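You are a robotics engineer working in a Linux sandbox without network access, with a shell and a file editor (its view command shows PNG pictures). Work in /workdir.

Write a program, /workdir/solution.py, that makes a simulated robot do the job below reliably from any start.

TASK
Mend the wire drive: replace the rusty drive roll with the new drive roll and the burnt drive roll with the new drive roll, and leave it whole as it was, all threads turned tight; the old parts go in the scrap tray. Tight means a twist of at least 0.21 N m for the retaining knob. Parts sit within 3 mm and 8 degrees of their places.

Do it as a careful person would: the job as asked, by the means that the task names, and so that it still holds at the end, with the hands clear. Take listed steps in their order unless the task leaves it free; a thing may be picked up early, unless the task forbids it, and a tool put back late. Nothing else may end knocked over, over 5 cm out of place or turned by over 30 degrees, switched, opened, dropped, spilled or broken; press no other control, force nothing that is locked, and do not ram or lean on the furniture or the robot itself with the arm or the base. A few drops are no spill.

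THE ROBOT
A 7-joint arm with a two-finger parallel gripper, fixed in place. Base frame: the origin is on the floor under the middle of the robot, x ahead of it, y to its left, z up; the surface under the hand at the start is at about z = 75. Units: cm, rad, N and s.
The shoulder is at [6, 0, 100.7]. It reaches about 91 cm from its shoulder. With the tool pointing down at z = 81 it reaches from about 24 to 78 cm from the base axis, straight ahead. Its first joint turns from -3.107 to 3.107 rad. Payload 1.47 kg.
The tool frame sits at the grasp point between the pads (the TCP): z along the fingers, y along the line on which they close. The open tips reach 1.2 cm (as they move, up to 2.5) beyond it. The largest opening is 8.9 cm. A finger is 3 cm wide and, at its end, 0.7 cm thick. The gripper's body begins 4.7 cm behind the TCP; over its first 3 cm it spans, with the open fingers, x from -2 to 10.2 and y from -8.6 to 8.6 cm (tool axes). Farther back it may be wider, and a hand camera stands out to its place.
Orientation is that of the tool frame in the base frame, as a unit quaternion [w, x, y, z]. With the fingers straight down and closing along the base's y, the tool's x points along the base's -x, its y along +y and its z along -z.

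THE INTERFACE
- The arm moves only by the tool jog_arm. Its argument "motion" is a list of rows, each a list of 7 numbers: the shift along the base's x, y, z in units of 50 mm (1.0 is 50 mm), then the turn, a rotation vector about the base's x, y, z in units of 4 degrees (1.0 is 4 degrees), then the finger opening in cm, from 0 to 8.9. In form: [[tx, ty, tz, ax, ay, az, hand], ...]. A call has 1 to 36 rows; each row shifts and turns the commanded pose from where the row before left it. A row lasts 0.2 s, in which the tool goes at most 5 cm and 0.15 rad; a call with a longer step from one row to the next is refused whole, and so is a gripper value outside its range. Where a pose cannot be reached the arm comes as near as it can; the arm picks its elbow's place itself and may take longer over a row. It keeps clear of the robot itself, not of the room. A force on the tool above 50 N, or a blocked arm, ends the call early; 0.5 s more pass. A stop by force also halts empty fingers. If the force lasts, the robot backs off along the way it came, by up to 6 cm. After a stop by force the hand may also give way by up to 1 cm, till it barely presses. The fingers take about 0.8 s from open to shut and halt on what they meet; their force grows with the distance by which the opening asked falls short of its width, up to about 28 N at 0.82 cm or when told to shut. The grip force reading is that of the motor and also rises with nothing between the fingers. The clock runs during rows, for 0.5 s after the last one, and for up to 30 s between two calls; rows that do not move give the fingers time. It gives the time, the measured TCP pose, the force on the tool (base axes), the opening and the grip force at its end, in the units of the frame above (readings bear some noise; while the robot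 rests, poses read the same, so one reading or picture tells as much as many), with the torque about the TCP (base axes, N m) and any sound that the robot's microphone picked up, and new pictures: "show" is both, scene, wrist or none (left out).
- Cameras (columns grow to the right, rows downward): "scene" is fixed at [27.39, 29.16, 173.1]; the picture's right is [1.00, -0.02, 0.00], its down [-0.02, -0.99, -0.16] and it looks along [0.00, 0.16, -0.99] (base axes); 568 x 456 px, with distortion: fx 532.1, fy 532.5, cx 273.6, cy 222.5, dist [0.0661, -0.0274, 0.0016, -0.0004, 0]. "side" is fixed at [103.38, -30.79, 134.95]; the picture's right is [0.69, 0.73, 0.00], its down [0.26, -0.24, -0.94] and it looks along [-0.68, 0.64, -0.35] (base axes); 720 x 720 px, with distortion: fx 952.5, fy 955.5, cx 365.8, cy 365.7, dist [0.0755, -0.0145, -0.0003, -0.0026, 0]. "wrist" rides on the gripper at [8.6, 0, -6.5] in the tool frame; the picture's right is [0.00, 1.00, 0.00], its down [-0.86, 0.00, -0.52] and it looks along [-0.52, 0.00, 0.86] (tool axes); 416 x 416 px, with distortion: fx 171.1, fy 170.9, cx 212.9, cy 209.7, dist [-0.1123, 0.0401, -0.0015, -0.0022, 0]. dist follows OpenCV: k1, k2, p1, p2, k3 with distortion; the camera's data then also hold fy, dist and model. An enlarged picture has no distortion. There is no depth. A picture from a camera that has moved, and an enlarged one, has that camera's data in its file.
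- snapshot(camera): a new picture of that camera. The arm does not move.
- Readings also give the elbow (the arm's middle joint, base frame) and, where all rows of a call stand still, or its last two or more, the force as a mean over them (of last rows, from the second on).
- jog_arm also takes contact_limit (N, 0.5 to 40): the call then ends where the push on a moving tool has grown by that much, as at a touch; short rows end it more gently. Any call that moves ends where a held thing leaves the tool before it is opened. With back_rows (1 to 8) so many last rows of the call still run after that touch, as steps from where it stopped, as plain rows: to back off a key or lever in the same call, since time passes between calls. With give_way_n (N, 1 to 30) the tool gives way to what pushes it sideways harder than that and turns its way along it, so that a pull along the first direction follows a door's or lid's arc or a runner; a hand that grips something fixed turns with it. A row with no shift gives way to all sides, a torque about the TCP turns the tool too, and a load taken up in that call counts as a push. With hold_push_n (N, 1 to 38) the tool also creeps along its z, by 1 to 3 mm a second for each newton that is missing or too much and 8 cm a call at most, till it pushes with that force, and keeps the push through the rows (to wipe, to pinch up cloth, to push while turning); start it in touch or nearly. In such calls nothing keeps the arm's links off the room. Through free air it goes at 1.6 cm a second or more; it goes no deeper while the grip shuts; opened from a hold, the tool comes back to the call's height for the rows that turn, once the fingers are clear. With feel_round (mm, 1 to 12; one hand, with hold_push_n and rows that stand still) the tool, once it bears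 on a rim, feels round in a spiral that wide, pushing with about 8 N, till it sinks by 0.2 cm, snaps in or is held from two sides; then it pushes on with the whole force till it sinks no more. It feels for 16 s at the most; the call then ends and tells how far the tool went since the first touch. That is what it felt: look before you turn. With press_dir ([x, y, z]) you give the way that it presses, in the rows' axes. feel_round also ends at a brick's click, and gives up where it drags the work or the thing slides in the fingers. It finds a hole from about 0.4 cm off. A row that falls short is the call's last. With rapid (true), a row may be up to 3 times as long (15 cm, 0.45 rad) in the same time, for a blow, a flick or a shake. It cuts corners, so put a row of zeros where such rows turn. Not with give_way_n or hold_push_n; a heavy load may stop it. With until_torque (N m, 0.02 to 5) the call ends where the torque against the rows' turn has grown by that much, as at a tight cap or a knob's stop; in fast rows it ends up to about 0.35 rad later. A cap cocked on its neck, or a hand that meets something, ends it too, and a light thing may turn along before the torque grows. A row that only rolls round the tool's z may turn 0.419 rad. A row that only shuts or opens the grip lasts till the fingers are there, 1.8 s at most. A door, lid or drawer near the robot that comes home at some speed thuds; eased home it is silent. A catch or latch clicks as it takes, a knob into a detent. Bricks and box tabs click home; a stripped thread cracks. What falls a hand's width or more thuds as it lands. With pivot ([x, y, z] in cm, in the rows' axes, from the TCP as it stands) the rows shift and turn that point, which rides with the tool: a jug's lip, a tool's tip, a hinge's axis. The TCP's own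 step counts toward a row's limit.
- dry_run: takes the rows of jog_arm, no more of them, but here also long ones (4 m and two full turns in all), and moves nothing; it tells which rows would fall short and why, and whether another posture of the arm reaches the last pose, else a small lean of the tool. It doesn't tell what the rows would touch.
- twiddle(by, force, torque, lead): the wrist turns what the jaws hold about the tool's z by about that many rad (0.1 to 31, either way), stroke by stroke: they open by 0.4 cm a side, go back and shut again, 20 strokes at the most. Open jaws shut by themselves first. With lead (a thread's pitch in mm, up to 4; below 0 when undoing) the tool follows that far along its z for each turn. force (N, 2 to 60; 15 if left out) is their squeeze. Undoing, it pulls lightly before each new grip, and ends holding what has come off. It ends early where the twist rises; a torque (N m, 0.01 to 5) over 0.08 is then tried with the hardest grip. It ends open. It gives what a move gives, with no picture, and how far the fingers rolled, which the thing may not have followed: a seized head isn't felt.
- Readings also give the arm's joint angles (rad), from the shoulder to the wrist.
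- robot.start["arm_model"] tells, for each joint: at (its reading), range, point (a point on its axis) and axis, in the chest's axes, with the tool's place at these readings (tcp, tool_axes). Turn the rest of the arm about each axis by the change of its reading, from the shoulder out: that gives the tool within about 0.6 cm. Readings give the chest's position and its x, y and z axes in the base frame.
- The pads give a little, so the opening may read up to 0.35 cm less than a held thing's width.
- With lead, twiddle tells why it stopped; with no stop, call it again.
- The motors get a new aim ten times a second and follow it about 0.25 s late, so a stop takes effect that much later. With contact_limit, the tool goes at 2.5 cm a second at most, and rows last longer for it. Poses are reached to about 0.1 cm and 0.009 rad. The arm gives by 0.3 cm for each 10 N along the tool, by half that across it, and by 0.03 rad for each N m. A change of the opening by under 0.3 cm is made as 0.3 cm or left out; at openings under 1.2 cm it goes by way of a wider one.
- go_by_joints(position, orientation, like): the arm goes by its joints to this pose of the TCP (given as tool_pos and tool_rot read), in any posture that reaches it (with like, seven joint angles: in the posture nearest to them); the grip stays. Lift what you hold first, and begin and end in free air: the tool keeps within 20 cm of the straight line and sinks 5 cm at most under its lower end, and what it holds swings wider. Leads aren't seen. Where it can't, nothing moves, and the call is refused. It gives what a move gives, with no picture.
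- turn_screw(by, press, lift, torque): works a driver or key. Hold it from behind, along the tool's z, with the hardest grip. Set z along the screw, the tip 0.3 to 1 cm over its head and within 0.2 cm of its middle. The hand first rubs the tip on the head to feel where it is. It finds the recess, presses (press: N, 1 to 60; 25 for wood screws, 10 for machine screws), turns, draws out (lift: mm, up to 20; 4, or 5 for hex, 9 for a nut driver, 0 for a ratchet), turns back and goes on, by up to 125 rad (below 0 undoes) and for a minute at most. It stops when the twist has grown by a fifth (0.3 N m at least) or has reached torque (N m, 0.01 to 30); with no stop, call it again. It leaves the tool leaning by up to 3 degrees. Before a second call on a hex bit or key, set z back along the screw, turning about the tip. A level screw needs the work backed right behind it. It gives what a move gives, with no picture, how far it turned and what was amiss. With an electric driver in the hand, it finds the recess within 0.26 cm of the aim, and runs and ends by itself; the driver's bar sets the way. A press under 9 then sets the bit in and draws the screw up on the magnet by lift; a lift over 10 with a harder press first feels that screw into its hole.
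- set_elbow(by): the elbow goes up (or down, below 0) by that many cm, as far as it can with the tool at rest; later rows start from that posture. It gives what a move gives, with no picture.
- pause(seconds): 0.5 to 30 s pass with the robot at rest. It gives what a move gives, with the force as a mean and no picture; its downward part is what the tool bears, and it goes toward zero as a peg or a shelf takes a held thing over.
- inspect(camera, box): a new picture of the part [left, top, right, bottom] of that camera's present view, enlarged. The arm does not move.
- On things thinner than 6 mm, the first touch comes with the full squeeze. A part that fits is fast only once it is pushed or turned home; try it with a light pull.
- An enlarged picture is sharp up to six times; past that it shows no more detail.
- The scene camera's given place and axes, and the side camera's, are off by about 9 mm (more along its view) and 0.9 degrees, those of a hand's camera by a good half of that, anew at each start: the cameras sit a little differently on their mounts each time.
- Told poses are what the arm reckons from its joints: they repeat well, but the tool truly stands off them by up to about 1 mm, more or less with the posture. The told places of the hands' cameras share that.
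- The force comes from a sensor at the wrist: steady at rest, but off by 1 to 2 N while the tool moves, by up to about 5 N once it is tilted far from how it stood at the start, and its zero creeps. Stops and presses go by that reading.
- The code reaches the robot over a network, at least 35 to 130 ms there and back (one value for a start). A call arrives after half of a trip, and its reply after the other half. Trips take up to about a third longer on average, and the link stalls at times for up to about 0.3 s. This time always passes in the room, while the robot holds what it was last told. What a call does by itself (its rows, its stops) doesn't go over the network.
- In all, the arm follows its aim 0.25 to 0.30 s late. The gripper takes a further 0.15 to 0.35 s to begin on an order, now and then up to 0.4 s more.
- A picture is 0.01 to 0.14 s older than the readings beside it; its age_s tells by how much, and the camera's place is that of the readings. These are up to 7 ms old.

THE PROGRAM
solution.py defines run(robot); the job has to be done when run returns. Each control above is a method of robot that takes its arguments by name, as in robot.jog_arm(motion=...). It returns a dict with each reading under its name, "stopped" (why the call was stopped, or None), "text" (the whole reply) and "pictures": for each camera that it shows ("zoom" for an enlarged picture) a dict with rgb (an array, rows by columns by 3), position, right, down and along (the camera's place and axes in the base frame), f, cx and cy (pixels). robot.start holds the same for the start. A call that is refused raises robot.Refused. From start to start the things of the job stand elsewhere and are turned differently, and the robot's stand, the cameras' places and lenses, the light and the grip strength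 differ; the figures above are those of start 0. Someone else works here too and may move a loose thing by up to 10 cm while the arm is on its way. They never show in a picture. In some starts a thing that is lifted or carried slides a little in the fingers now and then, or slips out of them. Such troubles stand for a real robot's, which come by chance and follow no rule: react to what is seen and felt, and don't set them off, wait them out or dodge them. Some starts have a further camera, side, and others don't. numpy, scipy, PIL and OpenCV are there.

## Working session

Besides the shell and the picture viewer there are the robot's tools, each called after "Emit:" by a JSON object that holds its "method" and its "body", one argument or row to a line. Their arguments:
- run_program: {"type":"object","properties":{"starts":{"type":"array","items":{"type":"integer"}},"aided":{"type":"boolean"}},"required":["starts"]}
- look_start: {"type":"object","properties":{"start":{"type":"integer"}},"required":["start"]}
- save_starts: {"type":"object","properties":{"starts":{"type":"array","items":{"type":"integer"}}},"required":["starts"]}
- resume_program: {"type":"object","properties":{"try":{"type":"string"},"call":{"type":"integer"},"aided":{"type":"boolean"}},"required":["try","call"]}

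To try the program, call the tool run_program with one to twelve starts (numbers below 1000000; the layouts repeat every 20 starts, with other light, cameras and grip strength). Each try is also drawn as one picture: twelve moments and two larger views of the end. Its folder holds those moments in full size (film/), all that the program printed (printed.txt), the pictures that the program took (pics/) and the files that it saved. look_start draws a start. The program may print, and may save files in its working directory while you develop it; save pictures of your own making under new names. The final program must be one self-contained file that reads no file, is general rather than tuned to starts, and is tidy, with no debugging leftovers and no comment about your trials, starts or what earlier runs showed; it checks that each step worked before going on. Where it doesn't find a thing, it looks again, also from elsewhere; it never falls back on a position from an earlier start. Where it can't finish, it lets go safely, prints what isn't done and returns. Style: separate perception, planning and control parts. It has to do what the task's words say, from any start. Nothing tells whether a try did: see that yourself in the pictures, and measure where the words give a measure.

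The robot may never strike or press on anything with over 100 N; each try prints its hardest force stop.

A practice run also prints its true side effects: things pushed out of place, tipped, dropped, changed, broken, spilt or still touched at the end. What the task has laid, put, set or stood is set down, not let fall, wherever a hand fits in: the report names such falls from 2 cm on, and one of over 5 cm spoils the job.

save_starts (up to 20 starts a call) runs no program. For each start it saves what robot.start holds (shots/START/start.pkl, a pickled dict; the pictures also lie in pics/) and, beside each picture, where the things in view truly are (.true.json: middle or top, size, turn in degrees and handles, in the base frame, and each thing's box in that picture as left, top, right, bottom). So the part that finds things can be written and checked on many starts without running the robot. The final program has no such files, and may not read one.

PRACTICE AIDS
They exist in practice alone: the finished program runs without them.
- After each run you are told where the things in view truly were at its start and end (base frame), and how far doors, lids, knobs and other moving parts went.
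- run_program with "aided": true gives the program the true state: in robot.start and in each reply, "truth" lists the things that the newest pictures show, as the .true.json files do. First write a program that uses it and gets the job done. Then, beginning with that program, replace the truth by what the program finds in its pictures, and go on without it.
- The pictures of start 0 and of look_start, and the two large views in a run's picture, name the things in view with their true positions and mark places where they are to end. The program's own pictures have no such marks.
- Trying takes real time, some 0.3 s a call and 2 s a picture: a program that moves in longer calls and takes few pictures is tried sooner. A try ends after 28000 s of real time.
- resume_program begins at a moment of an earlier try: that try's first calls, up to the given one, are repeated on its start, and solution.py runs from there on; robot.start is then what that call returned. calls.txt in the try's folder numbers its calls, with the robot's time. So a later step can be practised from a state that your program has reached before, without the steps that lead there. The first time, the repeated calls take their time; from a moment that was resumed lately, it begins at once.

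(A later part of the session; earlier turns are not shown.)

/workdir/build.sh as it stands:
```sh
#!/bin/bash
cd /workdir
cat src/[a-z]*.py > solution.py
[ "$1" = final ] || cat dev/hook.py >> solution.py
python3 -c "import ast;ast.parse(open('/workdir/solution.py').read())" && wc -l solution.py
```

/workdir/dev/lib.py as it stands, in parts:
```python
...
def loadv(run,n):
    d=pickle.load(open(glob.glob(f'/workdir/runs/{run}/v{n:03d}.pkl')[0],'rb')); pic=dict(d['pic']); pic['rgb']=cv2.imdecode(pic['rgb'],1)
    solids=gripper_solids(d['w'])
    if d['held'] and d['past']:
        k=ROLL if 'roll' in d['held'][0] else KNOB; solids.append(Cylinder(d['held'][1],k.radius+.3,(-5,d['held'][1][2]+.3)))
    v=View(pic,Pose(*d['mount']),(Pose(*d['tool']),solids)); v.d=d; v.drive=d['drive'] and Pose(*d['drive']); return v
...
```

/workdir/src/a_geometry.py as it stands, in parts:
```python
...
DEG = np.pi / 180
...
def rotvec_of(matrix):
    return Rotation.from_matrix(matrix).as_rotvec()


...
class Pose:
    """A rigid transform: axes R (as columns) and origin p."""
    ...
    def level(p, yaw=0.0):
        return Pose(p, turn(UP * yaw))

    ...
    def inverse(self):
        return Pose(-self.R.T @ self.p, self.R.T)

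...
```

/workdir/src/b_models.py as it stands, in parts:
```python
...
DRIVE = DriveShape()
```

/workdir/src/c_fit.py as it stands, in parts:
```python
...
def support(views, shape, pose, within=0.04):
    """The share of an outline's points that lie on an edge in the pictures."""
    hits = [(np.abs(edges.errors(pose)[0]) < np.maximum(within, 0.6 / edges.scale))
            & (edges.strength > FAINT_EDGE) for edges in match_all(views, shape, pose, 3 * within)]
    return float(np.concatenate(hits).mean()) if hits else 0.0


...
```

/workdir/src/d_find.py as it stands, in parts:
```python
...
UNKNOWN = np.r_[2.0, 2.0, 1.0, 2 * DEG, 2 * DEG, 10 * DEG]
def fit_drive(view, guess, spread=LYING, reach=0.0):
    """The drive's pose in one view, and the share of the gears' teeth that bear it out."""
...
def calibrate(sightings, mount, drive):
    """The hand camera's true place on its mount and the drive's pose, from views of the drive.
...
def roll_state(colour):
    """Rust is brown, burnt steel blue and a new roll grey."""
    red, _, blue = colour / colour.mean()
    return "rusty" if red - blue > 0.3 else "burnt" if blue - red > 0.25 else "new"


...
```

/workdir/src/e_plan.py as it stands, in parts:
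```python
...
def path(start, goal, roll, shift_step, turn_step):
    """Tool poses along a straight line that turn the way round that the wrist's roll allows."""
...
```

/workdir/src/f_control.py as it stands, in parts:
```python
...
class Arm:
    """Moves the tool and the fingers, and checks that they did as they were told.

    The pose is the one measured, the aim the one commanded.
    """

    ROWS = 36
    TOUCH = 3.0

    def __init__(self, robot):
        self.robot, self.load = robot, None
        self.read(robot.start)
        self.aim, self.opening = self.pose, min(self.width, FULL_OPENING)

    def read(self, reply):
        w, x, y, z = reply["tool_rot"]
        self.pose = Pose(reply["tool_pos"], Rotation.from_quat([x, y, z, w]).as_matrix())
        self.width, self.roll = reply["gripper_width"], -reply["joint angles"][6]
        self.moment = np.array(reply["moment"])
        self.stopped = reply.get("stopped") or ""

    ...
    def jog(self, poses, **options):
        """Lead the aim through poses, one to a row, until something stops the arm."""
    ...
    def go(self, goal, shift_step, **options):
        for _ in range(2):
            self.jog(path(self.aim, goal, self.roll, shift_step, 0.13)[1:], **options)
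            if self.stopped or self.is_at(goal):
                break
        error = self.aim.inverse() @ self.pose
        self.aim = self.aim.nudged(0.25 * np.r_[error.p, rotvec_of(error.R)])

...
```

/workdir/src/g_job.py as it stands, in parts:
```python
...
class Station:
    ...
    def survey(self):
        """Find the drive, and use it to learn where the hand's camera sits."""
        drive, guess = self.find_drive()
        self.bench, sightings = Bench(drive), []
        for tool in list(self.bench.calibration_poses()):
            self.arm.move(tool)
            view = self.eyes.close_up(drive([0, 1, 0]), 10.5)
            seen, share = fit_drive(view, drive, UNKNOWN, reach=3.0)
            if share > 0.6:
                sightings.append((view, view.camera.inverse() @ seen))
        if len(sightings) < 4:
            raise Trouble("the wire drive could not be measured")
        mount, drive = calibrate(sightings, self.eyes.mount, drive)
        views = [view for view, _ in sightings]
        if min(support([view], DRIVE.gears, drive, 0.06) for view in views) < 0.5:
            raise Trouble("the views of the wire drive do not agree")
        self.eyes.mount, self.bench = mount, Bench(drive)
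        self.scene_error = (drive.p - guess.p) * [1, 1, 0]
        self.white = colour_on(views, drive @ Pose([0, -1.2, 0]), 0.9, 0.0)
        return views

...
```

```bash
cd /workdir && cat > dev/t_cal.py <<'EOF'
exec(open('/workdir/dev/lib.py').read())
def check(run,first):
    v=loadv(run,first); 
    line=[l for l in open(f'/workdir/runs/{run}/log.txt') if 'fit_drive v%d '%first in l][0]
    a=line.split('[')[1].split(']')[0].split(); drive=Pose.level([float(x) for x in a[:3]],float(a[3][1:])*DEG)
    S=[]
    for n in range(first+1,first+7):
        v=loadv(run,n); seen,share=fit_drive(v,drive,UNKNOWN,reach=3.0); S.append((v,v.camera.inverse()@seen))
    mount,d=calibrate(S,Pose(),drive)
    print(run,first,'mount',mount.p.round(2),(rotvec_of(mount.R)/DEG).round(2),'drive',d.p.round(2),round(d.yaw/DEG,2),round(d.tilt/DEG,2))
    for v,seen in S:
        e=d.inverse()@v.camera@seen
        print('   ',e.p.round(2),(rotvec_of(e.R)/DEG).round(2),'%.2f'%support([v],DRIVE.gears,d,0.06), 'told-vs-tool', (Pose(*v.d['tool']).inverse()@v.told).p.round(3), 'age',v.d['pic'].get('age_s'))
for r,f in [('016_start3',1),('016_start3',9),('016_start3',17),('016_start1',1),('016_start2',1),('016_start5',1)]: check(r,f)
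EOF
python3 dev/t_cal.py; grep -h roll_state runs/01[3-6]*/log.txt | awk '{$1="";$3="";$NF="";print}' | sort | uniq -c | sort -k3 | awk 'NR%3==0' | head -40; sed -n 1,22p runs/016_start3/log.txt | grep arm
```

```text
016_start3 1 mount [-0.09 -0.21 -0.26] [0.19 0.41 0.32] drive [26.52 57.32 80.68] 0.03 0.14
    [0.01 0.01 0.02] [0.01 0.12 0.  ] 1.00 told-vs-tool [ 8.673 -0.02  -6.417] age 0.054
    [ 0.    0.01 -0.01] [-0.16 -0.07 -0.01] 1.00 told-vs-tool [ 8.629 -0.059 -6.413] age 0.032
    [ 0.  0. -0.] [ 0.06 -0.08  0.  ] 1.00 told-vs-tool [ 8.673  0.014 -6.4  ] age 0.047
    [-0.01 -0.02  0.02] [ 0.11  0.16 -0.02] 1.00 told-vs-tool [ 8.68   0.012 -6.388] age 0.048
    [ 0.01 -0.03  0.  ] [-0.11 -0.04  0.03] 0.98 told-vs-tool [ 8.601 -0.035 -6.417] age 0.026
    [-0.11  0.05 -0.01] [-0.2  -0.    0.12] 0.34 told-vs-tool [ 8.329 -0.205 -6.517] age 0.048
016_start3 9 mount [-0.11 -0.17 -0.27] [ 0.24  0.47 -0.16] drive [26.51 57.31 80.71] 0.53 0.19
    [0.06 0.02 0.1 ] [ 0.12  0.31 -0.06] 0.78 told-vs-tool [ 8.709e+00  5.000e-03 -6.558e+00] age 0.055
    [-0.02  0.01 -0.01] [-0.06 -0.   -0.02] 1.00 told-vs-tool [ 8.602 -0.122 -6.391] age 0.054
    [ 0.02 -0.01  0.  ] [ 0.1   0.03 -0.01] 1.00 told-vs-tool [ 8.659  0.02  -6.423] age 0.029
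    [-0.1   0.05  0.01] [-0.09  0.29  0.1 ] 0.43 told-vs-tool [ 9.037  0.03  -6.38 ] age 0.047
    [-0.01  0.   -0.01] [ 0.14  0.02 -0.  ] 1.00 told-vs-tool [ 8.573 -0.027 -6.398] age 0.035
    [ 0.01 -0.   -0.02] [-0.15 -0.02 -0.01] 1.00 told-vs-tool [ 8.581 -0.051 -6.436] age 0.055
016_start3 17 mount [-0.05 -0.19 -0.3 ] [0.19 0.24 0.5 ] drive [26.51 57.3  80.73] -0.17 0.17
    [0.   0.01 0.01] [ 0.04  0.11 -0.04] 1.00 told-vs-tool [ 8.65  -0.046 -6.39 ] age 0.032
    [-0.    0.01 -0.01] [-0.03  0.01  0.  ] 1.00 told-vs-tool [ 8.634 -0.042 -6.415] age 0.043
    [ 0.01  0.   -0.01] [-0.   -0.08  0.01] 1.00 told-vs-tool [ 8.651  0.025 -6.403] age 0.028
    [-0.01 -0.01  0.02] [ 0.09  0.13 -0.  ] 1.00 told-vs-tool [ 8.706 -0.029 -6.401] age 0.024
    [0.01 0.01 0.01] [ 0.03 -0.06 -0.03] 0.99 told-vs-tool [ 8.579 -0.016 -6.41 ] age 0.031
    [-0.01 -0.01  0.01] [-0.01 -0.01 -0.01] 0.99 told-vs-tool [ 8.584 -0.034 -6.46 ] age 0.045
016_start1 1 mount [ 0.18  0.3  -0.94] [ 0.24 -0.27  0.24] drive [26.46 62.32 80.75] -0.08 0.08
    [0.02 0.   0.01] [ 0.06  0.04 -0.02] 0.97 told-vs-tool [ 8.581 -0.039 -6.352] age 0.042
    [ 0.01  0.01 -0.02] [ 0.1  -0.04 -0.01] 0.99 told-vs-tool [ 8.587 -0.029 -6.454] age 0.034
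    [-0.01  0.01 -0.  ] [ 0.06 -0.3   0.03] 0.99 told-vs-tool [ 8.661e+00  1.000e-03 -6.386e+00] age 0.042
    [-0.   -0.02 -0.01] [-0.09  0.17  0.02] 0.99 told-vs-tool [ 8.663 -0.023 -6.349] age 0.044
    [ 0.03 -0.02  0.03] [ 0.05 -0.24 -0.05] 0.97 told-vs-tool [ 8.56   0.017 -6.414] age 0.041
    [-0.03  0.01  0.03] [ 0.15 -0.12  0.03] 0.94 told-vs-tool [ 8.396 -0.069 -6.513] age 0.051
016_start2 1 mount [-0.35 -0.16  1.  ] [ 0.01 -0.11  0.16] drive [21.5  57.34 80.73] -0.45 0.19
    [-0.02 -0.01  0.01] [ 0.02  0.01 -0.01] 0.98 told-vs-tool [ 8.619e+00  7.000e-03 -6.448e+00] age 0.042
    [-0.04  0.   -0.01] [-0.09  0.15  0.02] 0.98 told-vs-tool [ 8.647 -0.013 -6.393] age 0.038
    [0.03 0.03 0.  ] [-0.1  -0.16  0.06] 0.98 told-vs-tool [ 8.575  0.051 -6.446] age 0.027
    [-0.01 -0.   -0.  ] [0.08 0.02 0.  ] 1.00 told-vs-tool [ 8.63  0.02 -6.42] age 0.046
    [ 0.02 -0.    0.02] [-0.02 -0.06 -0.  ] 0.99 told-vs-tool [ 8.654 -0.024 -6.442] age 0.019
    [ 0.02 -0.01 -0.01] [0.07 0.04 0.  ] 0.99 told-vs-tool [ 8.657 -0.017 -6.416] age 0.031
016_start5 1 mount [-0.41  0.03  0.83] [-0.01 -0.04 -0.43] drive [31.58 57.34 80.75] -0.2 0.07
    [ 0.01 -0.   -0.01] [ 0.08 -0.02  0.01] 1.00 told-vs-tool [ 8.609  0.029 -6.346] age 0.043
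    [0.02 0.01 0.  ] [-0.05  0.04 -0.03] 1.00 told-vs-tool [ 8.528  0.134 -6.405] age 0.051
    [ 0.01 -0.02 -0.01] [-0.2  -0.01 -0.01] 1.00 told-vs-tool [ 8.537e+00  6.000e-03 -6.366e+00] age 0.027
    [-0.01  0.   -0.  ] [ 0.02  0.03 -0.02] 1.00 told-vs-tool [ 8.698e+00 -2.000e-03 -6.424e+00] age 0.036
    [0.   0.   0.03] [ 0.01 -0.09 -0.  ] 0.99 told-vs-tool [ 8.677  0.02  -6.394] age 0.032
    [-0.01 -0.   -0.  ] [0.06 0.02 0.03] 1.00 told-vs-tool [ 8.626  0.016 -6.399] age 0.041
      8  roll_state  burnt[0.83 1.03 1.14] 
      2  roll_state  burnt[0.84 1.03 1.13] 
      2  roll_state  burnt[0.85 0.9 1.25] 
      6  roll_state  burnt[0.86 0.9 1.24] 
      1  roll_state  burnt[0.87 0.9 1.22] 
      3  roll_state  burnt[0.87 0.91 1.23] 
      1  roll_state  new[0.92 1.01 1.06] 
      1  roll_state  new[0.94 0.88 1.18] 
      1  roll_state  new[0.95 0.87 1.18] 
      1  roll_state  new[0.95 0.9 1.15] 
      1  roll_state  new[0.96 0.88 1.17] 
      1  roll_state  new[0.99 0.88 1.13] 
      1  roll_state  new[0.99 1.02 0.99] 
     38  roll_state  new[1. 1. 1.] 
      2  roll_state  new[1.01 0.86 1.13] 
     15  roll_state  new[1.01 1. 0.99] 
      1  roll_state  new[1.02 0.85 1.13] 
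      5  roll_state  new[1.02 1. 0.98] 
      2  roll_state  new[1.02 1.01 0.98] 
      4  roll_state  new[1.03 1.01 0.96] 
      1  roll_state  new[1.05 1.02 0.93] 
      5  roll_state  rusty[1.36 0.94 0.69] 
      3  roll_state  rusty[1.36 0.95 0.7 ] 
      8  roll_state  rusty[1.37 0.95 0.69] 
      1  roll_state  rusty[1.38 0.95 0.68] 
      1  roll_state  rusty[1.4 0.92 0.68] 
      1  roll_state  rusty[1.42 0.91 0.67] 
   0.0    arm [0.66 43.53 108.70 y179.9 t0.0] w 8.88 F [0.0, 0.0, 0.0] Mz 0.0 j7 -1.45 
   3.5    arm [25.82 52.43 95.85 y90.2 t0.3] w 8.88 F [-0.1, 0.2, 0.3] Mz -0.01 j7 -0.421 
   5.5    arm [26.36 58.38 91.79 y90.3 t0.3] w 8.88 F [-0.1, 0.1, 0.3] Mz -0.01 j7 -0.407 
   7.6    arm [26.41 53.62 90.72 y90.2 t25.2] w 8.88 F [-1.0, 0.2, -0.3] Mz -0.06 j7 -0.744 
  11.8    arm [30.12 57.70 91.03 y170.2 t20.0] w 8.88 F [-0.7, 0.0, 0.4] Mz -0.02 j7 -1.983 
  13.6    arm [26.39 58.36 91.75 y170.1 t0.4] w 8.88 F [-0.1, 0.1, 0.0] Mz 0.0 j7 -1.735 
  19.1    arm [26.40 58.39 91.67 y9.9 t0.1] w 8.88 F [-0.2, 0.0, 0.1] Mz 0.01 j7 0.89 
  20.7    arm [22.79 57.62 91.12 y10.1 t19.9] w 8.88 F [1.2, -0.3, -0.3] Mz -0.01 j7 1.222 
```

```bash
cd /workdir && python3 - <<'EOF'
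p='/workdir/src/d_find.py'; s=open(p).read()
s=s.replace('''    """Rust is brown, burnt steel blue and a new roll grey."""
    red, _, blue = colour / colour.mean()
    return "rusty" if red - blue > 0.3 else "burnt" if blue - red > 0.25 else "new"
''','''    """Rust is brown and burnt steel violet; a new roll is grey, or mirrors the light blue above."""
    red, green, blue = colour / colour.mean()
    return "rusty" if red - green > 0.25 else "burnt" if blue > 1.08 and green < 0.96 else "new"
''')
open(p,'w').write(s)
p='/workdir/src/f_control.py'; s=open(p).read()
s=s.replace('''            self.jog(path(self.aim, goal, self.roll, shift_step, 0.13)[1:], **options)
''','''            poses = path(self.aim, goal, self.roll, shift_step, 0.13)[1:]
            self.jog(poses + poses[-1:] * self.SETTLING_ROWS, **options)
''')
s=s.replace('''    ROWS = 36
''','''    ROWS = 36
    SETTLING_ROWS = 3
''')
open(p,'w').write(s)
p='/workdir/src/g_job.py'; s=open(p).read()
s=s.replace('''        views = [view for view, _ in sightings]
        if min(support([view], DRIVE.gears, drive, 0.06) for view in views) < 0.5:
''','''        views = [view for view, _ in sightings if support([view], DRIVE.gears, drive, 0.06) > 0.7]
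        if len(views) < max(4, len(sightings) - 1):
''')
open(p,'w').write(s)
EOF
./build.sh
```

```text
1773 solution.py
```

Emit:
{"method": "run_program", "body": {
  "starts": [17,4,7,8,9,10,12,13,15,18,19,21]
}}

```text
start 17: the program ran to its end; ended at 1234 s after 295 calls; force stops 0; side effects: none; picture: runs/017_start17/film.png
truly, at the start (base frame, cm): new drive roll middle [16.4, 42.9, 75.5], turned 88.0 degrees; new drive roll middle [15.9, 55.6, 75.7], turned -165.0 degrees; retaining knob middle [27.3, 52.3, 83.6], turned 0.0 degrees; retaining knob middle [35.7, 52.3, 83.6], turned 0.0 degrees; rusty drive roll middle [27.3, 52.3, 81.5], turned 0.0 degrees; burnt drive roll middle [35.7, 52.3, 81.5], turned 0.0 degrees; scrap tray top [49.1, 56.0, 75.4], turned 0.0 degrees; red valve knob middle [5.2, 48.0, 75.9], turned 0.0 degrees; flow meter block middle [-10.0, 53.0, 78.3], turned 0.0 degrees; red float middle [8.3, 53.5, 75.9], turned 0.0 degrees; hose tail middle [4.3, 58.0, 77.5], turned 0.0 degrees; tube cover middle [7.5, 64.0, 80.1], turned 0.0 degrees; flow tube middle [1.0, 64.8, 79.2], turned 0.0 degrees; pressure gauge middle [-10.0, 64.5, 77.5], turned 0.0 degrees
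truly, at the end (base frame, cm): new drive roll middle [35.8, 52.3, 81.5], turned -60.0 degrees; new drive roll middle [27.3, 52.3, 81.5], turned -120.0 degrees; retaining knob middle [27.3, 52.3, 83.6], turned -53.0 degrees; retaining knob middle [35.7, 52.3, 83.6], turned 12.0 degrees; rusty drive roll middle [49.4, 58.8, 76.1], turned 60.0 degrees; burnt drive roll middle [49.1, 53.2, 76.1], turned -60.0 degrees; scrap tray top [49.1, 56.0, 75.4], turned 0.0 degrees; wire drive middle [31.5, 56.5, 79.8], turned 0.0 degrees; scrap tray middle [49.1, 56.0, 76.2], turned 0.0 degrees; red float middle [8.3, 53.5, 75.9], turned 0.0 degrees; red valve knob middle [5.2, 48.0, 75.9], turned 0.0 degrees; tube cover middle [7.5, 64.0, 80.1], turned 0.0 degrees; hose tail middle [4.3, 58.0, 77.5], turned 0.0 degrees; wire drive leaflet middle [33.5, 79.2, 87.3], turned 0.0 degrees; bracket top middle [64.2, 44.5, 76.3], turned 90.0 degrees; bracket web middle [64.2, 59.0, 78.1], turned 90.0 degrees
the new drive roll needs a new grip; trying again
 clock 1234.0

start 4: the program ran to its end; ended at 1175 s after 263 calls; force stops 0; side effects: none; picture: runs/017_start4/film.png
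truly, at the start (base frame, cm): new drive roll middle [11.1, 46.9, 75.7], turned 15.0 degrees; new drive roll middle [14.4, 55.5, 75.7], turned -88.0 degrees; retaining knob middle [27.3, 52.3, 83.6], turned 0.0 degrees; retaining knob middle [35.7, 52.3, 83.6], turned 0.0 degrees; rusty drive roll middle [27.3, 52.3, 81.5], turned 0.0 degrees; burnt drive roll middle [35.7, 52.3, 81.5], turned 0.0 degrees; scrap tray top [49.1, 56.0, 75.4], turned 0.0 degrees; wire drive middle [31.5, 56.5, 79.8], turned 0.0 degrees; red valve knob middle [5.2, 48.0, 75.9], turned 0.0 degrees; red float middle [8.3, 53.5, 75.9], turned 0.0 degrees; hose tail middle [4.3, 58.0, 77.5], turned 0.0 degrees; tube cover middle [7.5, 64.0, 80.1], turned 0.0 degrees
truly, at the end (base frame, cm): new drive roll middle [35.7, 52.3, 81.5], turned -120.0 degrees; new drive roll middle [27.3, 52.3, 81.5], turned -60.0 degrees; retaining knob middle [27.3, 52.3, 83.6], turned -47.0 degrees; retaining knob middle [35.7, 52.3, 83.6], turned 13.0 degrees; rusty drive roll middle [49.0, 58.8, 76.1], turned 60.0 degrees; burnt drive roll middle [48.9, 53.2, 76.1], turned -61.0 degrees; scrap tray top [49.1, 56.0, 75.4], turned 0.0 degrees; wire drive middle [31.5, 56.5, 79.8], turned 0.0 degrees; scrap tray middle [49.1, 56.0, 76.2], turned 0.0 degrees; red float middle [8.3, 53.5, 75.9], turned 0.0 degrees; red valve knob middle [5.2, 48.0, 75.9], turned 0.0 degrees; tube cover middle [7.5, 64.0, 80.1], turned 0.0 degrees; hose tail middle [4.3, 58.0, 77.5], turned 0.0 degrees; wire drive leaflet middle [33.5, 79.2, 87.3], turned 0.0 degrees; bracket top middle [64.2, 44.5, 76.3], turned 90.0 degrees; bracket web middle [64.2, 59.0, 78.1], turned 90.0 degrees
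 clock 1175.0

start 7: the program ran to its end; ended at 1195 s after 270 calls; force stops 0; side effects: none; picture: runs/017_start7/film.png
truly, at the start (base frame, cm): new drive roll middle [14.5, 37.0, 75.3], turned -66.0 degrees; new drive roll middle [17.5, 54.9, 75.7], turned 91.0 degrees; retaining knob middle [27.3, 47.3, 83.6], turned 0.0 degrees; retaining knob middle [35.7, 47.3, 83.6], turned 0.0 degrees; rusty drive roll middle [27.3, 47.3, 81.5], turned 0.0 degrees; burnt drive roll middle [35.7, 47.3, 81.5], turned 0.0 degrees; scrap tray top [49.1, 51.0, 75.4], turned 0.0 degrees
truly, at the end (base frame, cm): new drive roll middle [35.7, 47.3, 81.5], turned -60.0 degrees; new drive roll middle [27.3, 47.3, 81.5], turned 0.0 degrees; retaining knob middle [27.3, 47.3, 83.6], turned -30.0 degrees; retaining knob middle [35.7, 47.3, 83.6], turned 12.0 degrees; rusty drive roll middle [49.0, 54.0, 76.1], turned -60.0 degrees; burnt drive roll middle [48.9, 48.1, 76.1], turned -60.0 degrees; scrap tray top [49.1, 51.0, 75.4], turned 0.0 degrees; wire drive middle [31.5, 51.5, 79.8], turned 0.0 degrees; scrap tray middle [49.1, 51.0, 76.2], turned 0.0 degrees; red float middle [8.3, 48.5, 75.9], turned 0.0 degrees; red valve knob middle [5.2, 43.0, 75.9], turned 0.0 degrees; tube cover middle [7.5, 59.0, 80.1], turned 0.0 degrees; hose tail middle [4.3, 53.0, 77.5], turned 0.0 degrees; wire drive leaflet middle [33.5, 74.2, 87.3], turned 0.0 degrees; bracket top middle [64.2, 39.5, 76.3], turned 90.0 degrees; bracket web middle [64.2, 54.0, 78.1], turned 90.0 degrees
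 clock 1194.8

start 8: the program ran to its end; ended at 1188 s after 264 calls; force stops 0; side effects: none; picture: runs/017_start8/film.png
truly, at the start (base frame, cm): new drive roll middle [0.3, 42.9, 75.5], turned 170.0 degrees; new drive roll middle [1.9, 56.3, 75.7], turned -125.0 degrees; retaining knob middle [12.3, 52.3, 83.6], turned 0.0 degrees; retaining knob middle [20.7, 52.3, 83.6], turned 0.0 degrees; rusty drive roll middle [12.3, 52.3, 81.5], turned 0.0 degrees; burnt drive roll middle [20.7, 52.3, 81.5], turned 0.0 degrees; scrap tray top [34.1, 56.0, 75.4], turned 0.0 degrees; wire drive middle [16.5, 56.5, 79.8], turned 0.0 degrees; tube cover middle [-7.5, 64.0, 80.1], turned 0.0 degrees; red float middle [-6.7, 53.5, 75.9], turned 0.0 degrees; wire drive leaflet middle [18.5, 79.2, 87.3], turned 0.0 degrees; scrap tray middle [34.1, 56.0, 76.2], turned 0.0 degrees; red valve knob middle [-9.8, 48.0, 75.9], turned 0.0 degrees; hose tail middle [-10.7, 58.0, 77.5], turned 0.0 degrees; flow tube middle [-14.0, 64.8, 79.2], turned 0.0 degrees
truly, at the end (base frame, cm): new drive roll middle [20.7, 52.3, 81.5], turned 180.0 degrees; new drive roll middle [12.3, 52.3, 81.5], turned -180.0 degrees; retaining knob middle [12.3, 52.3, 83.6], turned 129.0 degrees; retaining knob middle [20.7, 52.3, 83.6], turned -15.0 degrees; rusty drive roll middle [34.3, 59.0, 76.1], turned 61.0 degrees; burnt drive roll middle [34.1, 53.1, 76.1], turned -60.0 degrees; scrap tray top [34.1, 56.0, 75.4], turned 0.0 degrees; wire drive middle [16.5, 56.5, 79.8], turned 0.0 degrees; scrap tray middle [34.1, 56.0, 76.2], turned 0.0 degrees; red float middle [-6.7, 53.5, 75.9], turned 0.0 degrees; red valve knob middle [-9.8, 48.0, 75.9], turned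 0.0 degrees; tube cover middle [-7.5, 64.0, 80.1], turned 0.0 degrees; hose tail middle [-10.7, 58.0, 77.5], turned 0.0 degrees; wire drive leaflet middle [18.5, 79.2, 87.3], turned 0.0 degrees; bracket top middle [49.2, 44.5, 76.3], turned 90.0 degrees; bracket web middle [49.2, 59.0, 78.1], turned 90.0 degrees
 clock 1188.1

start 9: the program ran to its end; ended at 1151 s after 374 calls; force stops 0; side effects: none; picture: runs/017_start9/film.png
truly, at the start (base frame, cm): new drive roll middle [15.7, 45.1, 75.7], turned 5.0 degrees; new drive roll middle [14.4, 55.9, 75.7], turned 90.0 degrees; retaining knob middle [27.3, 52.3, 83.6], turned 0.0 degrees; retaining knob middle [35.7, 52.3, 83.6], turned 0.0 degrees; rusty drive roll middle [27.3, 52.3, 81.5], turned 0.0 degrees; burnt drive roll middle [35.7, 52.3, 81.5], turned 0.0 degrees; scrap tray top [49.1, 56.0, 75.4], turned 0.0 degrees; red valve knob middle [5.2, 48.0, 75.9], turned 0.0 degrees; red float middle [8.3, 53.5, 75.9], turned 0.0 degrees; hose tail middle [4.3, 58.0, 77.5], turned 0.0 degrees; flow meter block middle [-10.0, 53.0, 78.3], turned 0.0 degrees; tube cover middle [7.5, 64.0, 80.1], turned 0.0 degrees; flow tube middle [1.0, 64.8, 79.2], turned 0.0 degrees; wire drive middle [31.5, 56.5, 79.8], turned 0.0 degrees; pressure gauge middle [-10.0, 64.5, 77.5], turned 0.0 degrees
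truly, at the end (base frame, cm): new drive roll middle [27.3, 52.3, 81.5], turned -120.0 degrees; new drive roll middle [14.4, 55.9, 75.7], turned 90.0 degrees; retaining knob middle [27.3, 52.3, 83.6], turned -35.0 degrees; retaining knob middle [23.5, 49.0, 81.4], turned -27.0 degrees; rusty drive roll middle [48.9, 59.1, 76.1], turned -70.0 degrees; burnt drive roll middle [42.7, 50.5, 77.0], turned 90.0 degrees; scrap tray top [49.1, 56.0, 75.4], turned 0.0 degrees; wire drive middle [31.5, 56.5, 79.8], turned 0.0 degrees; scrap tray middle [49.1, 56.0, 76.2], turned 0.0 degrees; red float middle [8.3, 53.5, 75.9], turned 0.0 degrees; red valve knob middle [5.2, 48.0, 75.9], turned 0.0 degrees; tube cover middle [7.5, 64.0, 80.1], turned 0.0 degrees; hose tail middle [4.3, 58.0, 77.5], turned 0.0 degrees; wire drive leaflet middle [33.5, 79.2, 87.3], turned 0.0 degrees; bracket top middle [64.2, 44.5, 76.3], turned 90.0 degrees; bracket web middle [64.2, 59.0, 78.1], turned 90.0 degrees
the burnt drive roll slipped out of the fingers; trying again
the burnt drive roll was not found; trying again
the fingers missed the burnt drive roll; trying again
the burnt drive roll was not found; trying again
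the fingers missed the burnt drive roll; trying again
the burnt drive roll was not found; giving up
Stopped: the burnt drive roll was not found. Not done: replacing the burnt drive roll.
 clock 1151.1

start 10: the program ran to its end; ended at 1257 s after 296 calls; force stops 0; side effects: none; picture: runs/017_start10/film.png
truly, at the start (base frame, cm): new drive roll middle [13.0, 42.2, 75.3], turned -82.0 degrees; new drive roll middle [1.4, 46.6, 75.7], turned 58.0 degrees; retaining knob middle [17.3, 52.3, 83.6], turned 0.0 degrees; retaining knob middle [25.7, 52.3, 83.6], turned 0.0 degrees; rusty drive roll middle [17.3, 52.3, 81.5], turned 0.0 degrees; burnt drive roll middle [25.7, 52.3, 81.5], turned 0.0 degrees; scrap tray top [39.1, 56.0, 75.4], turned 0.0 degrees; bracket top middle [54.2, 44.5, 76.3], turned 90.0 degrees; scrap tray middle [39.1, 56.0, 76.2], turned 0.0 degrees; bracket foot middle [63.2, 48.5, 76.3], turned 90.0 degrees; bracket web middle [54.2, 59.0, 78.1], turned 90.0 degrees; wire drive middle [21.5, 56.5, 79.8], turned 0.0 degrees
truly, at the end (base frame, cm): new drive roll middle [25.7, 52.3, 81.5], turned -60.0 degrees; new drive roll middle [17.3, 52.3, 81.5], turned 0.0 degrees; retaining knob middle [17.3, 52.3, 83.6], turned -55.0 degrees; retaining knob middle [25.7, 52.3, 83.6], turned -12.0 degrees; rusty drive roll middle [39.3, 58.9, 76.1], turned -69.0 degrees; burnt drive roll middle [39.0, 53.1, 76.1], turned -49.0 degrees; scrap tray top [39.1, 56.0, 75.4], turned 0.0 degrees; wire drive middle [21.5, 56.5, 79.8], turned 0.0 degrees; scrap tray middle [39.1, 56.0, 76.2], turned 0.0 degrees; red float middle [-1.7, 53.5, 75.9], turned 0.0 degrees; tube cover middle [-2.5, 64.0, 80.1], turned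 0.0 degrees; hose tail middle [-5.7, 58.0, 77.5], turned 0.0 degrees; red valve knob middle [-7.9, 49.0, 75.9], turned -10.0 degrees; wire drive leaflet middle [23.5, 79.2, 87.3], turned 0.0 degrees; bracket top middle [54.2, 44.5, 76.3], turned 90.0 degrees; bracket web middle [54.2, 59.0, 78.1], turned 90.0 degrees
the new drive roll slipped out of the fingers; trying again
 clock 1256.8

start 12: the program ran to its end; ended at 1269 s after 317 calls; force stops 0; side effects: none; picture: runs/017_start12/film.png
truly, at the start (base frame, cm): new drive roll middle [25.7, 31.3, 75.5], turned -52.0 degrees; new drive roll middle [35.9, 37.8, 75.7], turned -119.0 degrees; retaining knob middle [42.1, 24.7, 83.6], turned -45.0 degrees; retaining knob middle [48.1, 18.8, 83.6], turned -45.0 degrees; rusty drive roll middle [42.1, 24.7, 81.5], turned -45.0 degrees; burnt drive roll middle [48.1, 18.8, 81.5], turned -45.0 degrees; scrap tray top [60.2, 11.9, 75.4], turned -45.0 degrees; wire drive middle [48.1, 24.7, 79.8], turned -45.0 degrees; scrap tray middle [60.2, 11.9, 76.2], turned -45.0 degrees; wire drive leaflet middle [65.5, 39.1, 87.3], turned -46.0 degrees; bracket web middle [73.0, 3.4, 78.1], turned 45.0 degrees; bracket top middle [62.7, -6.9, 76.3], turned 45.0 degrees; red float middle [29.6, 39.0, 75.9], turned -45.0 degrees; tube cover middle [36.4, 47.0, 80.1], turned -45.0 degrees; red valve knob middle [23.5, 37.3, 75.9], turned -45.0 degrees; hose tail middle [29.9, 45.0, 77.5], turned -45.0 degrees
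truly, at the end (base frame, cm): new drive roll middle [42.1, 24.7, 81.5], turned -165.0 degrees; new drive roll middle [48.1, 18.8, 81.5], turned 135.0 degrees; retaining knob middle [42.1, 24.7, 83.6], turned 99.0 degrees; retaining knob middle [48.1, 18.8, 83.6], turned -37.0 degrees; rusty drive roll middle [62.3, 14.0, 76.1], turned -110.0 degrees; burnt drive roll middle [58.1, 9.9, 76.1], turned -100.0 degrees; scrap tray top [60.2, 11.9, 75.4], turned -45.0 degrees; wire drive middle [48.1, 24.7, 79.8], turned -45.0 degrees; scrap tray middle [60.2, 11.9, 76.2], turned -45.0 degrees; red float middle [29.6, 39.0, 75.9], turned -45.0 degrees; red valve knob middle [23.5, 37.3, 75.9], turned -45.0 degrees; tube cover middle [36.4, 47.0, 80.1], turned -45.0 degrees; hose tail middle [29.9, 45.0, 77.5], turned -45.0 degrees; wire drive leaflet middle [65.5, 39.1, 87.3], turned -46.0 degrees; bracket top middle [62.7, -6.9, 76.3], turned 45.0 degrees; bracket web middle [73.0, 3.4, 78.1], turned 45.0 degrees
the fingers met something beside the drive roll; trying again
the new drive roll needs a new grip; trying again
 clock 1269.0

start 13: the program ran to its end; ended at 1308 s after 303 calls; force stops 0; side effects: none; picture: runs/017_start13/film.png
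truly, at the start (base frame, cm): new drive roll middle [5.0, 47.7, 75.4], turned 82.0 degrees; new drive roll middle [11.1, 66.2, 75.7], turned 30.0 degrees; retaining knob middle [22.3, 57.3, 83.6], turned 0.0 degrees; retaining knob middle [30.7, 57.3, 83.6], turned 0.0 degrees; rusty drive roll middle [22.3, 57.3, 81.5], turned 0.0 degrees; burnt drive roll middle [30.7, 57.3, 81.5], turned 0.0 degrees; scrap tray top [44.1, 61.0, 75.4], turned 0.0 degrees; red valve knob middle [0.2, 53.0, 75.9], turned 0.0 degrees; red float middle [3.3, 58.5, 75.9], turned 0.0 degrees; hose tail middle [-0.7, 63.0, 77.5], turned 0.0 degrees; tube cover middle [2.5, 69.0, 80.1], turned 0.0 degrees; flow meter block middle [-15.0, 58.0, 78.3], turned 0.0 degrees; wire drive middle [26.5, 61.5, 79.8], turned 0.0 degrees; flow tube middle [-4.0, 69.8, 79.2], turned 0.0 degrees
truly, at the end (base frame, cm): new drive roll middle [30.7, 57.3, 81.5], turned 60.0 degrees; new drive roll middle [22.3, 57.3, 81.5], turned -60.0 degrees; retaining knob middle [22.3, 57.3, 83.6], turned -31.0 degrees; retaining knob middle [30.7, 57.3, 83.6], turned 14.0 degrees; rusty drive roll middle [43.8, 63.7, 76.1], turned 60.0 degrees; burnt drive roll middle [43.9, 58.3, 76.1], turned -60.0 degrees; scrap tray top [44.1, 61.0, 75.4], turned 0.0 degrees; wire drive middle [26.5, 61.5, 79.8], turned 0.0 degrees; scrap tray middle [44.1, 61.0, 76.2], turned 0.0 degrees; red float middle [3.3, 58.5, 75.9], turned 0.0 degrees; red valve knob middle [0.2, 53.0, 75.9], turned 0.0 degrees; tube cover middle [2.5, 69.0, 80.1], turned 0.0 degrees; hose tail middle [-0.7, 63.0, 77.5], turned 0.0 degrees; wire drive leaflet middle [28.5, 84.2, 87.3], turned 0.0 degrees; bracket top middle [59.2, 49.5,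 76.3], turned 90.0 degrees; bracket web middle [59.2, 64.0, 78.1], turned 90.0 degrees
the new drive roll needs a new grip; trying again
 clock 1307.7

start 15: the program ran to its end; ended at 1263 s after 296 calls; force stops 0; side effects: none; picture: runs/017_start15/film.png
truly, at the start (base frame, cm): new drive roll middle [8.5, 46.9, 75.2], turned 139.0 degrees; new drive roll middle [0.9, 64.8, 75.7], turned 151.0 degrees; retaining knob middle [12.3, 57.3, 83.6], turned 0.0 degrees; retaining knob middle [20.7, 57.3, 83.6], turned 0.0 degrees; rusty drive roll middle [12.3, 57.3, 81.5], turned 0.0 degrees; burnt drive roll middle [20.7, 57.3, 81.5], turned 0.0 degrees; scrap tray top [34.1, 61.0, 75.4], turned 0.0 degrees; red valve knob middle [-9.8, 53.0, 75.9], turned 0.0 degrees; flow meter block middle [-25.0, 58.0, 78.3], turned 0.0 degrees; red float middle [-6.7, 58.5, 75.9], turned 0.0 degrees; hose tail middle [-10.7, 63.0, 77.5], turned 0.0 degrees
truly, at the end (base frame, cm): new drive roll middle [20.7, 57.3, 81.5], turned 120.0 degrees; new drive roll middle [12.3, 57.3, 81.5], turned 60.0 degrees; retaining knob middle [12.3, 57.3, 83.6], turned 124.0 degrees; retaining knob middle [20.7, 57.3, 83.6], turned -9.0 degrees; rusty drive roll middle [34.0, 64.0, 76.1], turned -60.0 degrees; burnt drive roll middle [34.0, 58.3, 76.1], turned -90.0 degrees; scrap tray top [34.1, 61.0, 75.4], turned 0.0 degrees; wire drive middle [16.5, 61.5, 79.8], turned 0.0 degrees; scrap tray middle [34.1, 61.0, 76.2], turned 0.0 degrees; red float middle [-6.7, 58.5, 75.9], turned 0.0 degrees; red valve knob middle [-9.8, 53.0, 75.9], turned 0.0 degrees; tube cover middle [-7.5, 69.0, 80.1], turned 0.0 degrees; hose tail middle [-10.7,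 63.0, 77.5], turned 0.0 degrees; wire drive leaflet middle [18.5, 84.2, 87.3], turned 0.0 degrees; bracket top middle [49.2, 49.5, 76.3], turned 90.0 degrees; bracket web middle [49.2, 64.0, 78.1], turned 90.0 degrees
the new drive roll needs a new grip; trying again
 clock 1262.6

start 18: the program ran to its end; ended at 1184 s after 266 calls; force stops 0; side effects: none; picture: runs/017_start18/film.png
truly, at the start (base frame, cm): new drive roll middle [21.4, 41.8, 75.2], turned -165.0 degrees; new drive roll middle [14.4, 46.2, 75.7], turned -84.0 degrees; retaining knob middle [27.3, 52.3, 83.6], turned 0.0 degrees; retaining knob middle [35.7, 52.3, 83.6], turned 0.0 degrees; rusty drive roll middle [27.3, 52.3, 81.5], turned 0.0 degrees; burnt drive roll middle [35.7, 52.3, 81.5], turned 0.0 degrees; scrap tray top [49.1, 56.0, 75.4], turned 0.0 degrees; flow meter block middle [-10.0, 53.0, 78.3], turned 0.0 degrees; red valve knob middle [5.2, 48.0, 75.9], turned 0.0 degrees; hose tail middle [4.3, 58.0, 77.5], turned 0.0 degrees; red float middle [8.3, 53.5, 75.9], turned 0.0 degrees; pressure gauge middle [-10.0, 64.5, 77.5], turned 0.0 degrees; sintered filter middle [-16.2, 62.0, 75.9], turned 0.0 degrees; flow tube middle [1.0, 64.8, 79.2], turned 0.0 degrees; tube cover middle [7.5, 64.0, 80.1], turned 0.0 degrees; flow tube middle [-21.0, 64.8, 79.2], turned 0.0 degrees
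truly, at the end (base frame, cm): new drive roll middle [27.3, 52.3, 81.5], turned -180.0 degrees; new drive roll middle [35.7, 52.3, 81.5], turned 180.0 degrees; retaining knob middle [27.3, 52.3, 83.6], turned -36.0 degrees; retaining knob middle [35.7, 52.3, 83.6], turned 11.0 degrees; rusty drive roll middle [48.9, 58.8, 76.1], turned -70.0 degrees; burnt drive roll middle [48.9, 53.1, 76.1], turned -60.0 degrees; scrap tray top [49.1, 56.0, 75.4], turned 0.0 degrees; wire drive middle [31.5, 56.5, 79.8], turned 0.0 degrees; scrap tray middle [49.1, 56.0, 76.2], turned 0.0 degrees; red float middle [8.3, 53.5, 75.9], turned 0.0 degrees; red valve knob middle [5.2, 48.0, 75.9], turned 0.0 degrees; tube cover middle [7.5, 64.0, 80.1], turned 0.0 degrees; hose tail middle [4.3, 58.0, 77.5], turned 0.0 degrees; wire drive leaflet middle [33.5, 79.2, 87.3], turned 0.0 degrees; bracket top middle [64.2, 44.5, 76.3], turned 90.0 degrees; bracket web middle [64.2, 59.0, 78.1], turned 90.0 degrees
 clock 1184.0

start 19: the program ran to its end; ended at 1220 s after 291 calls; force stops 0; side effects: none; picture: runs/017_start19/film.png
truly, at the start (base frame, cm): new drive roll middle [11.3, 60.5, 75.7], turned 10.0 degrees; new drive roll middle [12.4, 70.5, 75.7], turned -75.0 degrees; retaining knob middle [22.3, 62.3, 83.6], turned 0.0 degrees; retaining knob middle [30.7, 62.3, 83.6], turned 0.0 degrees; rusty drive roll middle [22.3, 62.3, 81.5], turned 0.0 degrees; burnt drive roll middle [30.7, 62.3, 81.5], turned 0.0 degrees; scrap tray top [44.1, 66.0, 75.4], turned 0.0 degrees; red valve knob middle [0.2, 58.0, 75.9], turned 0.0 degrees; red float middle [3.3, 63.5, 75.9], turned 0.0 degrees; hose tail middle [-0.7, 68.0, 77.5], turned 0.0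 degrees; flow meter block middle [-15.0, 63.0, 78.3], turned 0.0 degrees; wire drive middle [26.5, 66.5, 79.8], turned 0.0 degrees; tube cover middle [2.5, 74.0, 80.1], turned 0.0 degrees
truly, at the end (base frame, cm): new drive roll middle [30.8, 62.3, 81.5], turned 60.0 degrees; new drive roll middle [22.3, 62.3, 81.5], turned 0.0 degrees; retaining knob middle [22.3, 62.3, 83.6], turned -31.0 degrees; retaining knob middle [30.7, 62.3, 83.6], turned 12.0 degrees; rusty drive roll middle [43.9, 68.8, 76.1], turned -80.0 degrees; burnt drive roll middle [43.9, 63.3, 76.1], turned -90.0 degrees; scrap tray top [44.1, 66.0, 75.4], turned 0.0 degrees; wire drive middle [26.5, 66.5, 79.8], turned 0.0 degrees; scrap tray middle [44.1, 66.0, 76.2], turned 0.0 degrees; red float middle [3.3, 63.5, 75.9], turned 0.0 degrees; red valve knob middle [0.2, 58.0, 75.9], turned 0.0 degrees; tube cover middle [2.5, 74.0, 80.1], turned 0.0 degrees; hose tail middle [-0.7, 68.0, 77.5], turned 0.0 degrees; wire drive leaflet middle [28.5, 89.2, 87.3], turned 0.0 degrees; bracket top middle [59.2, 54.5, 76.3], turned 90.0 degrees; bracket web middle [59.2, 69.0, 78.1], turned 90.0 degrees
the new drive roll needs a new grip; trying again
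 clock 1219.6

start 21: the program ran to its end; ended at 1174 s after 259 calls; force stops 0; side effects: none; picture: runs/017_start21/film.png
truly, at the start (base frame, cm): new drive roll middle [3.8, 67.9, 75.7], turned 73.0 degrees; new drive roll middle [6.1, 57.8, 75.6], turned -159.0 degrees; retaining knob middle [22.3, 62.3, 83.6], turned 0.0 degrees; retaining knob middle [30.7, 62.3, 83.6], turned 0.0 degrees; rusty drive roll middle [22.3, 62.3, 81.5], turned 0.0 degrees; burnt drive roll middle [30.7, 62.3, 81.5], turned 0.0 degrees; scrap tray top [44.1, 66.0, 75.4], turned 0.0 degrees; bracket top middle [59.2, 54.5, 76.3], turned 90.0 degrees; wire drive middle [26.5, 66.5, 79.8], turned 0.0 degrees; scrap tray middle [44.1, 66.0, 76.2], turned 0.0 degrees
truly, at the end (base frame, cm): new drive roll middle [22.3, 62.3, 81.5], turned -180.0 degrees; new drive roll middle [30.7, 62.3, 81.5], turned 120.0 degrees; retaining knob middle [22.3, 62.3, 83.6], turned -29.0 degrees; retaining knob middle [30.7, 62.3, 83.6], turned 13.0 degrees; rusty drive roll middle [43.7, 68.8, 76.1], turned -79.0 degrees; burnt drive roll middle [43.9, 63.2, 76.1], turned -59.0 degrees; scrap tray top [44.1, 66.0, 75.4], turned 0.0 degrees; wire drive middle [26.5, 66.5, 79.8], turned 0.0 degrees; scrap tray middle [44.1, 66.0, 76.2], turned 0.0 degrees; red float middle [3.3, 63.5, 75.9], turned 0.0 degrees; red valve knob middle [0.2, 58.0, 75.9], turned 0.0 degrees; tube cover middle [2.5, 74.0, 80.1], turned 0.0 degrees; hose tail middle [-0.7, 68.0, 77.5], turned 0.0 degrees; wire drive leaflet middle [28.8, 89.4, 87.3], turned 1.0 degrees; bracket top middle [59.2, 54.5, 76.3], turned 90.0 degrees; bracket web middle [59.2, 69.0, 78.1], turned 90.0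 degrees
 clock 1173.5
```

```bash
cd /workdir; for s in 9 10; do n=$(grep -n "slipped" runs/017_start$s/log.txt | head -1 | cut -d: -f1); sed -n "$((n-14)),$((n+22))p" runs/017_start$s/log.txt | grep -v "joints allow" | cut -c1-200; echo ----; done; grep -h "slid\|left the tool" runs/01[3-7]*/log.txt | cut -c1-200 | head
```

```text
 859.7    fit_drive v51 [31.46 52.24 80.89 y0.1 t0.2] 1.00 0.1s
 862.3    arm [35.66 51.87 85.28 y90.2 t0.5] w 4.93 F [-0.6, -0.3, 0.6] Mz -0.03 j7 -0.33 
 865.3    arm [35.71 51.89 83.65 y90.2 t0.5] w 4.93 F [-0.4, -0.5, 0.6] Mz -0.02 j7 -0.321 
 867.4    arm [35.71 51.89 83.64 y90.2 t0.5] w 3.92 F [-0.4, -0.4, 0.8] Mz -0.02 j7 -0.321 
 872.4    arm [35.70 51.89 86.90 y90.2 t0.7] w 3.92 F [-0.5, -0.5, -0.7] Mz -0.03 j7 -0.337 
 872.4 > look_at_tray
 874.2    arm [35.72 51.96 89.50 y90.2 t0.5] w 3.92 F [-0.5, -0.5, -0.6] Mz -0.03 j7 -0.347 
 875.7    arm [45.31 51.35 91.42 y90.2 t0.6] w 1.84 F [-0.6, -0.3, 0.7] Mz -0.02 j7 -0.501 stopped in row 5: the held thing left the tool; the commanded pose is now the measured one
the burnt drive roll slipped out of the fingers; trying again
 877.5    arm [45.34 51.37 91.45 y90.0 t0.5] w 5.04 F [-0.5, -0.3, 0.5] Mz -0.03 j7 -0.499 
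 877.5 > scrap_roll burnt drive roll 4.2
 879.9    arm [31.51 50.20 90.92 y90.0 t0.1] w 5.04 F [-0.3, -0.3, 0.5] Mz -0.03 j7 -0.319 
 879.9    fit_drive v52 [31.43 52.21 80.88 y0.0 t0.2] 1.00 0.1s
 879.9    fit_part v53 [35.64 52.43 81.00 y-14.0 t8.6] 0.22 0.0s
 879.9    fit_part v53 [35.54 52.03 81.22 y-3.4 t10.2] 0.18 0.0s
 879.9    fit_part v53 [35.32 52.62 82.81 y1.2 t5.8] 0.18 0.0s
 879.9 > look_at_tray
 883.0    arm [48.89 51.07 92.07 y89.8 t0.1] w 5.04 F [-0.5, -0.4, 0.7] Mz -0.03 j7 -0.562 
 883.0    spot_tray v54 [48.92 56.03 75.08 y0.0 t0.0] 0.87 0.2s
 883.0 > find burnt drive roll
 885.1    arm [45.19 46.66 89.47 y90.0 t0.1] w 5.04 F [-0.5, -0.2, 0.4] Mz -0.03 j7 -0.541 
 885.1    spot_rounds v55 0.36@(49.0,58.9,76.5) 0.35@(42.5,50.3,76.5) 0.1s
 885.1    spot_rounds v55 0.36@(50.6,47.6,81.5) 0.35@(48.8,52.4,81.5) 0.1s
 885.1    spot_rounds v55 0.84@(16.2,57.2,76.5) 0.50@(9.7,65.3,76.5) 0.49@(-4.8,51.5,76.5) 0.47@(4.9,72.0,76.5) 0.46@(-2.8,74.8,76.5) 0.46@(-0.6,51.5,76.5) 0.46@(5.3,74.7,76.5) 0.45@(2.9,66.5,76.5) 0.
 890.4    arm [14.13 51.04 89.49 y90.0 t0.2] w 5.04 F [-0.2, -0.3, 0.5] Mz -0.02 j7 -0.012 
 890.4    spot_rounds v56 0.87@(14.4,55.9,76.5) 0.45@(8.7,53.7,76.5) 0.1s
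----
 369.0    arm [1.03 46.37 81.82 y29.8 t0.1] w 4.96 F [0.6, -0.4, 0.2] Mz 0.02 j7 1.335 
 369.0    fit_part v26 [1.34 46.58 75.01 y-2.6 t0.1] 1.00 0.1s
 372.0    arm [0.94 46.38 79.46 y29.8 t0.1] w 4.96 F [0.2, -0.5, -0.1] Mz 0.01 j7 1.379 
 375.1    arm [0.94 46.35 77.79 y29.8 t0.1] w 4.96 F [0.1, -0.4, 0.6] Mz 0.01 j7 1.408 
 376.7    arm [0.94 46.33 77.78 y30.1 t0.1] w 3.96 F [0.2, -0.8, 0.6] Mz 0.01 j7 1.405 
 378.6    arm [0.91 46.27 80.33 y30.1 t0.1] w 3.96 F [0.3, -0.3, -1.1] Mz 0.02 j7 1.358 
 379.8    arm [0.90 46.32 84.06 y30.1 t0.2] w 0.0 F [0.5, -0.3, -0.1] Mz 0.0 j7 1.293 stopped in row 4: the held thing left the tool; the commanded pose is now the measured one
the new drive roll slipped out of the fingers; trying again
 381.7    arm [0.91 46.31 84.03 y30.1 t0.1] w 5.0 F [0.2, -0.2, 0.1] Mz 0.0 j7 1.293 
 383.5    arm [0.87 46.30 86.49 y30.1 t0.1] w 5.0 F [0.3, -0.1, 0.1] Mz 0.01 j7 1.255 
 385.4    arm [0.86 46.31 89.28 y30.1 t0.1] w 5.0 F [0.0, -0.3, -0.2] Mz 0.01 j7 1.218 
 385.4 > mount_roll new drive roll -4.2
 388.4    arm [21.34 50.27 90.80 y89.2 t0.2] w 5.0 F [0.5, 0.0, 0.3] Mz 0.01 j7 -0.154 
 388.4    fit_drive v27 [21.40 52.26 80.78 y-0.6 t0.1] 0.99 0.1s
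 388.4    fit_part v28 [17.36 52.45 80.92 y0.8 t10.2] 0.28 0.1s
 388.4    fit_part v28 [17.18 52.09 81.16 y1.7 t9.1] 0.17 0.0s
 388.4    fit_part v28 [17.38 52.28 82.13 y-1.8 t6.5] 0.14 0.0s
 388.4 > find new drive roll
 392.0    arm [1.32 41.63 89.39 y89.2 t0.2] w 5.0 F [0.6, -0.4, -0.3] Mz 0.01 j7 0.047 
 392.0    spot_rounds v29 0.85@(-5.1,46.5,76.4) 0.38@(0.4,39.6,76.4) 0.1s
 392.0    spot_rounds v29 0.43@(1.4,42.0,81.4) 0.42@(-2.9,47.3,81.4) 0.1s
 392.0    fit_roll_at v30 [-5.08 46.50 74.95 y-22.0 t0.1] 1.00 0.1s
 392.0    roll_state v30 new[1.03 1.01 0.95] 0.0s
 392.0 > pick new drive roll -4.2
 394.5    arm [-5.15 40.57 93.62 y89.2 t0.2] w 5.0 F [0.5, -0.3, -0.3] Mz 0.01 j7 0.14 
----
 282.6    arm [22.26 61.97 86.91 y90.2 t0.2] w 2.89 F [0.5, 0.3, -0.2] Mz -0.01 j7 -0.11 stopped in row 22: the held thing left the tool; the commanded pose is now the measured one
 379.8    arm [0.90 46.32 84.06 y30.1 t0.2] w 0.0 F [0.5, -0.3, -0.1] Mz 0.0 j7 1.293 stopped in row 4: the held thing left the tool; the commanded pose is now the measured one
 875.7    arm [45.31 51.35 91.42 y90.2 t0.6] w 1.84 F [-0.6, -0.3, 0.7] Mz -0.02 j7 -0.501 stopped in row 5: the held thing left the tool; the commanded pose is now the measured one
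```

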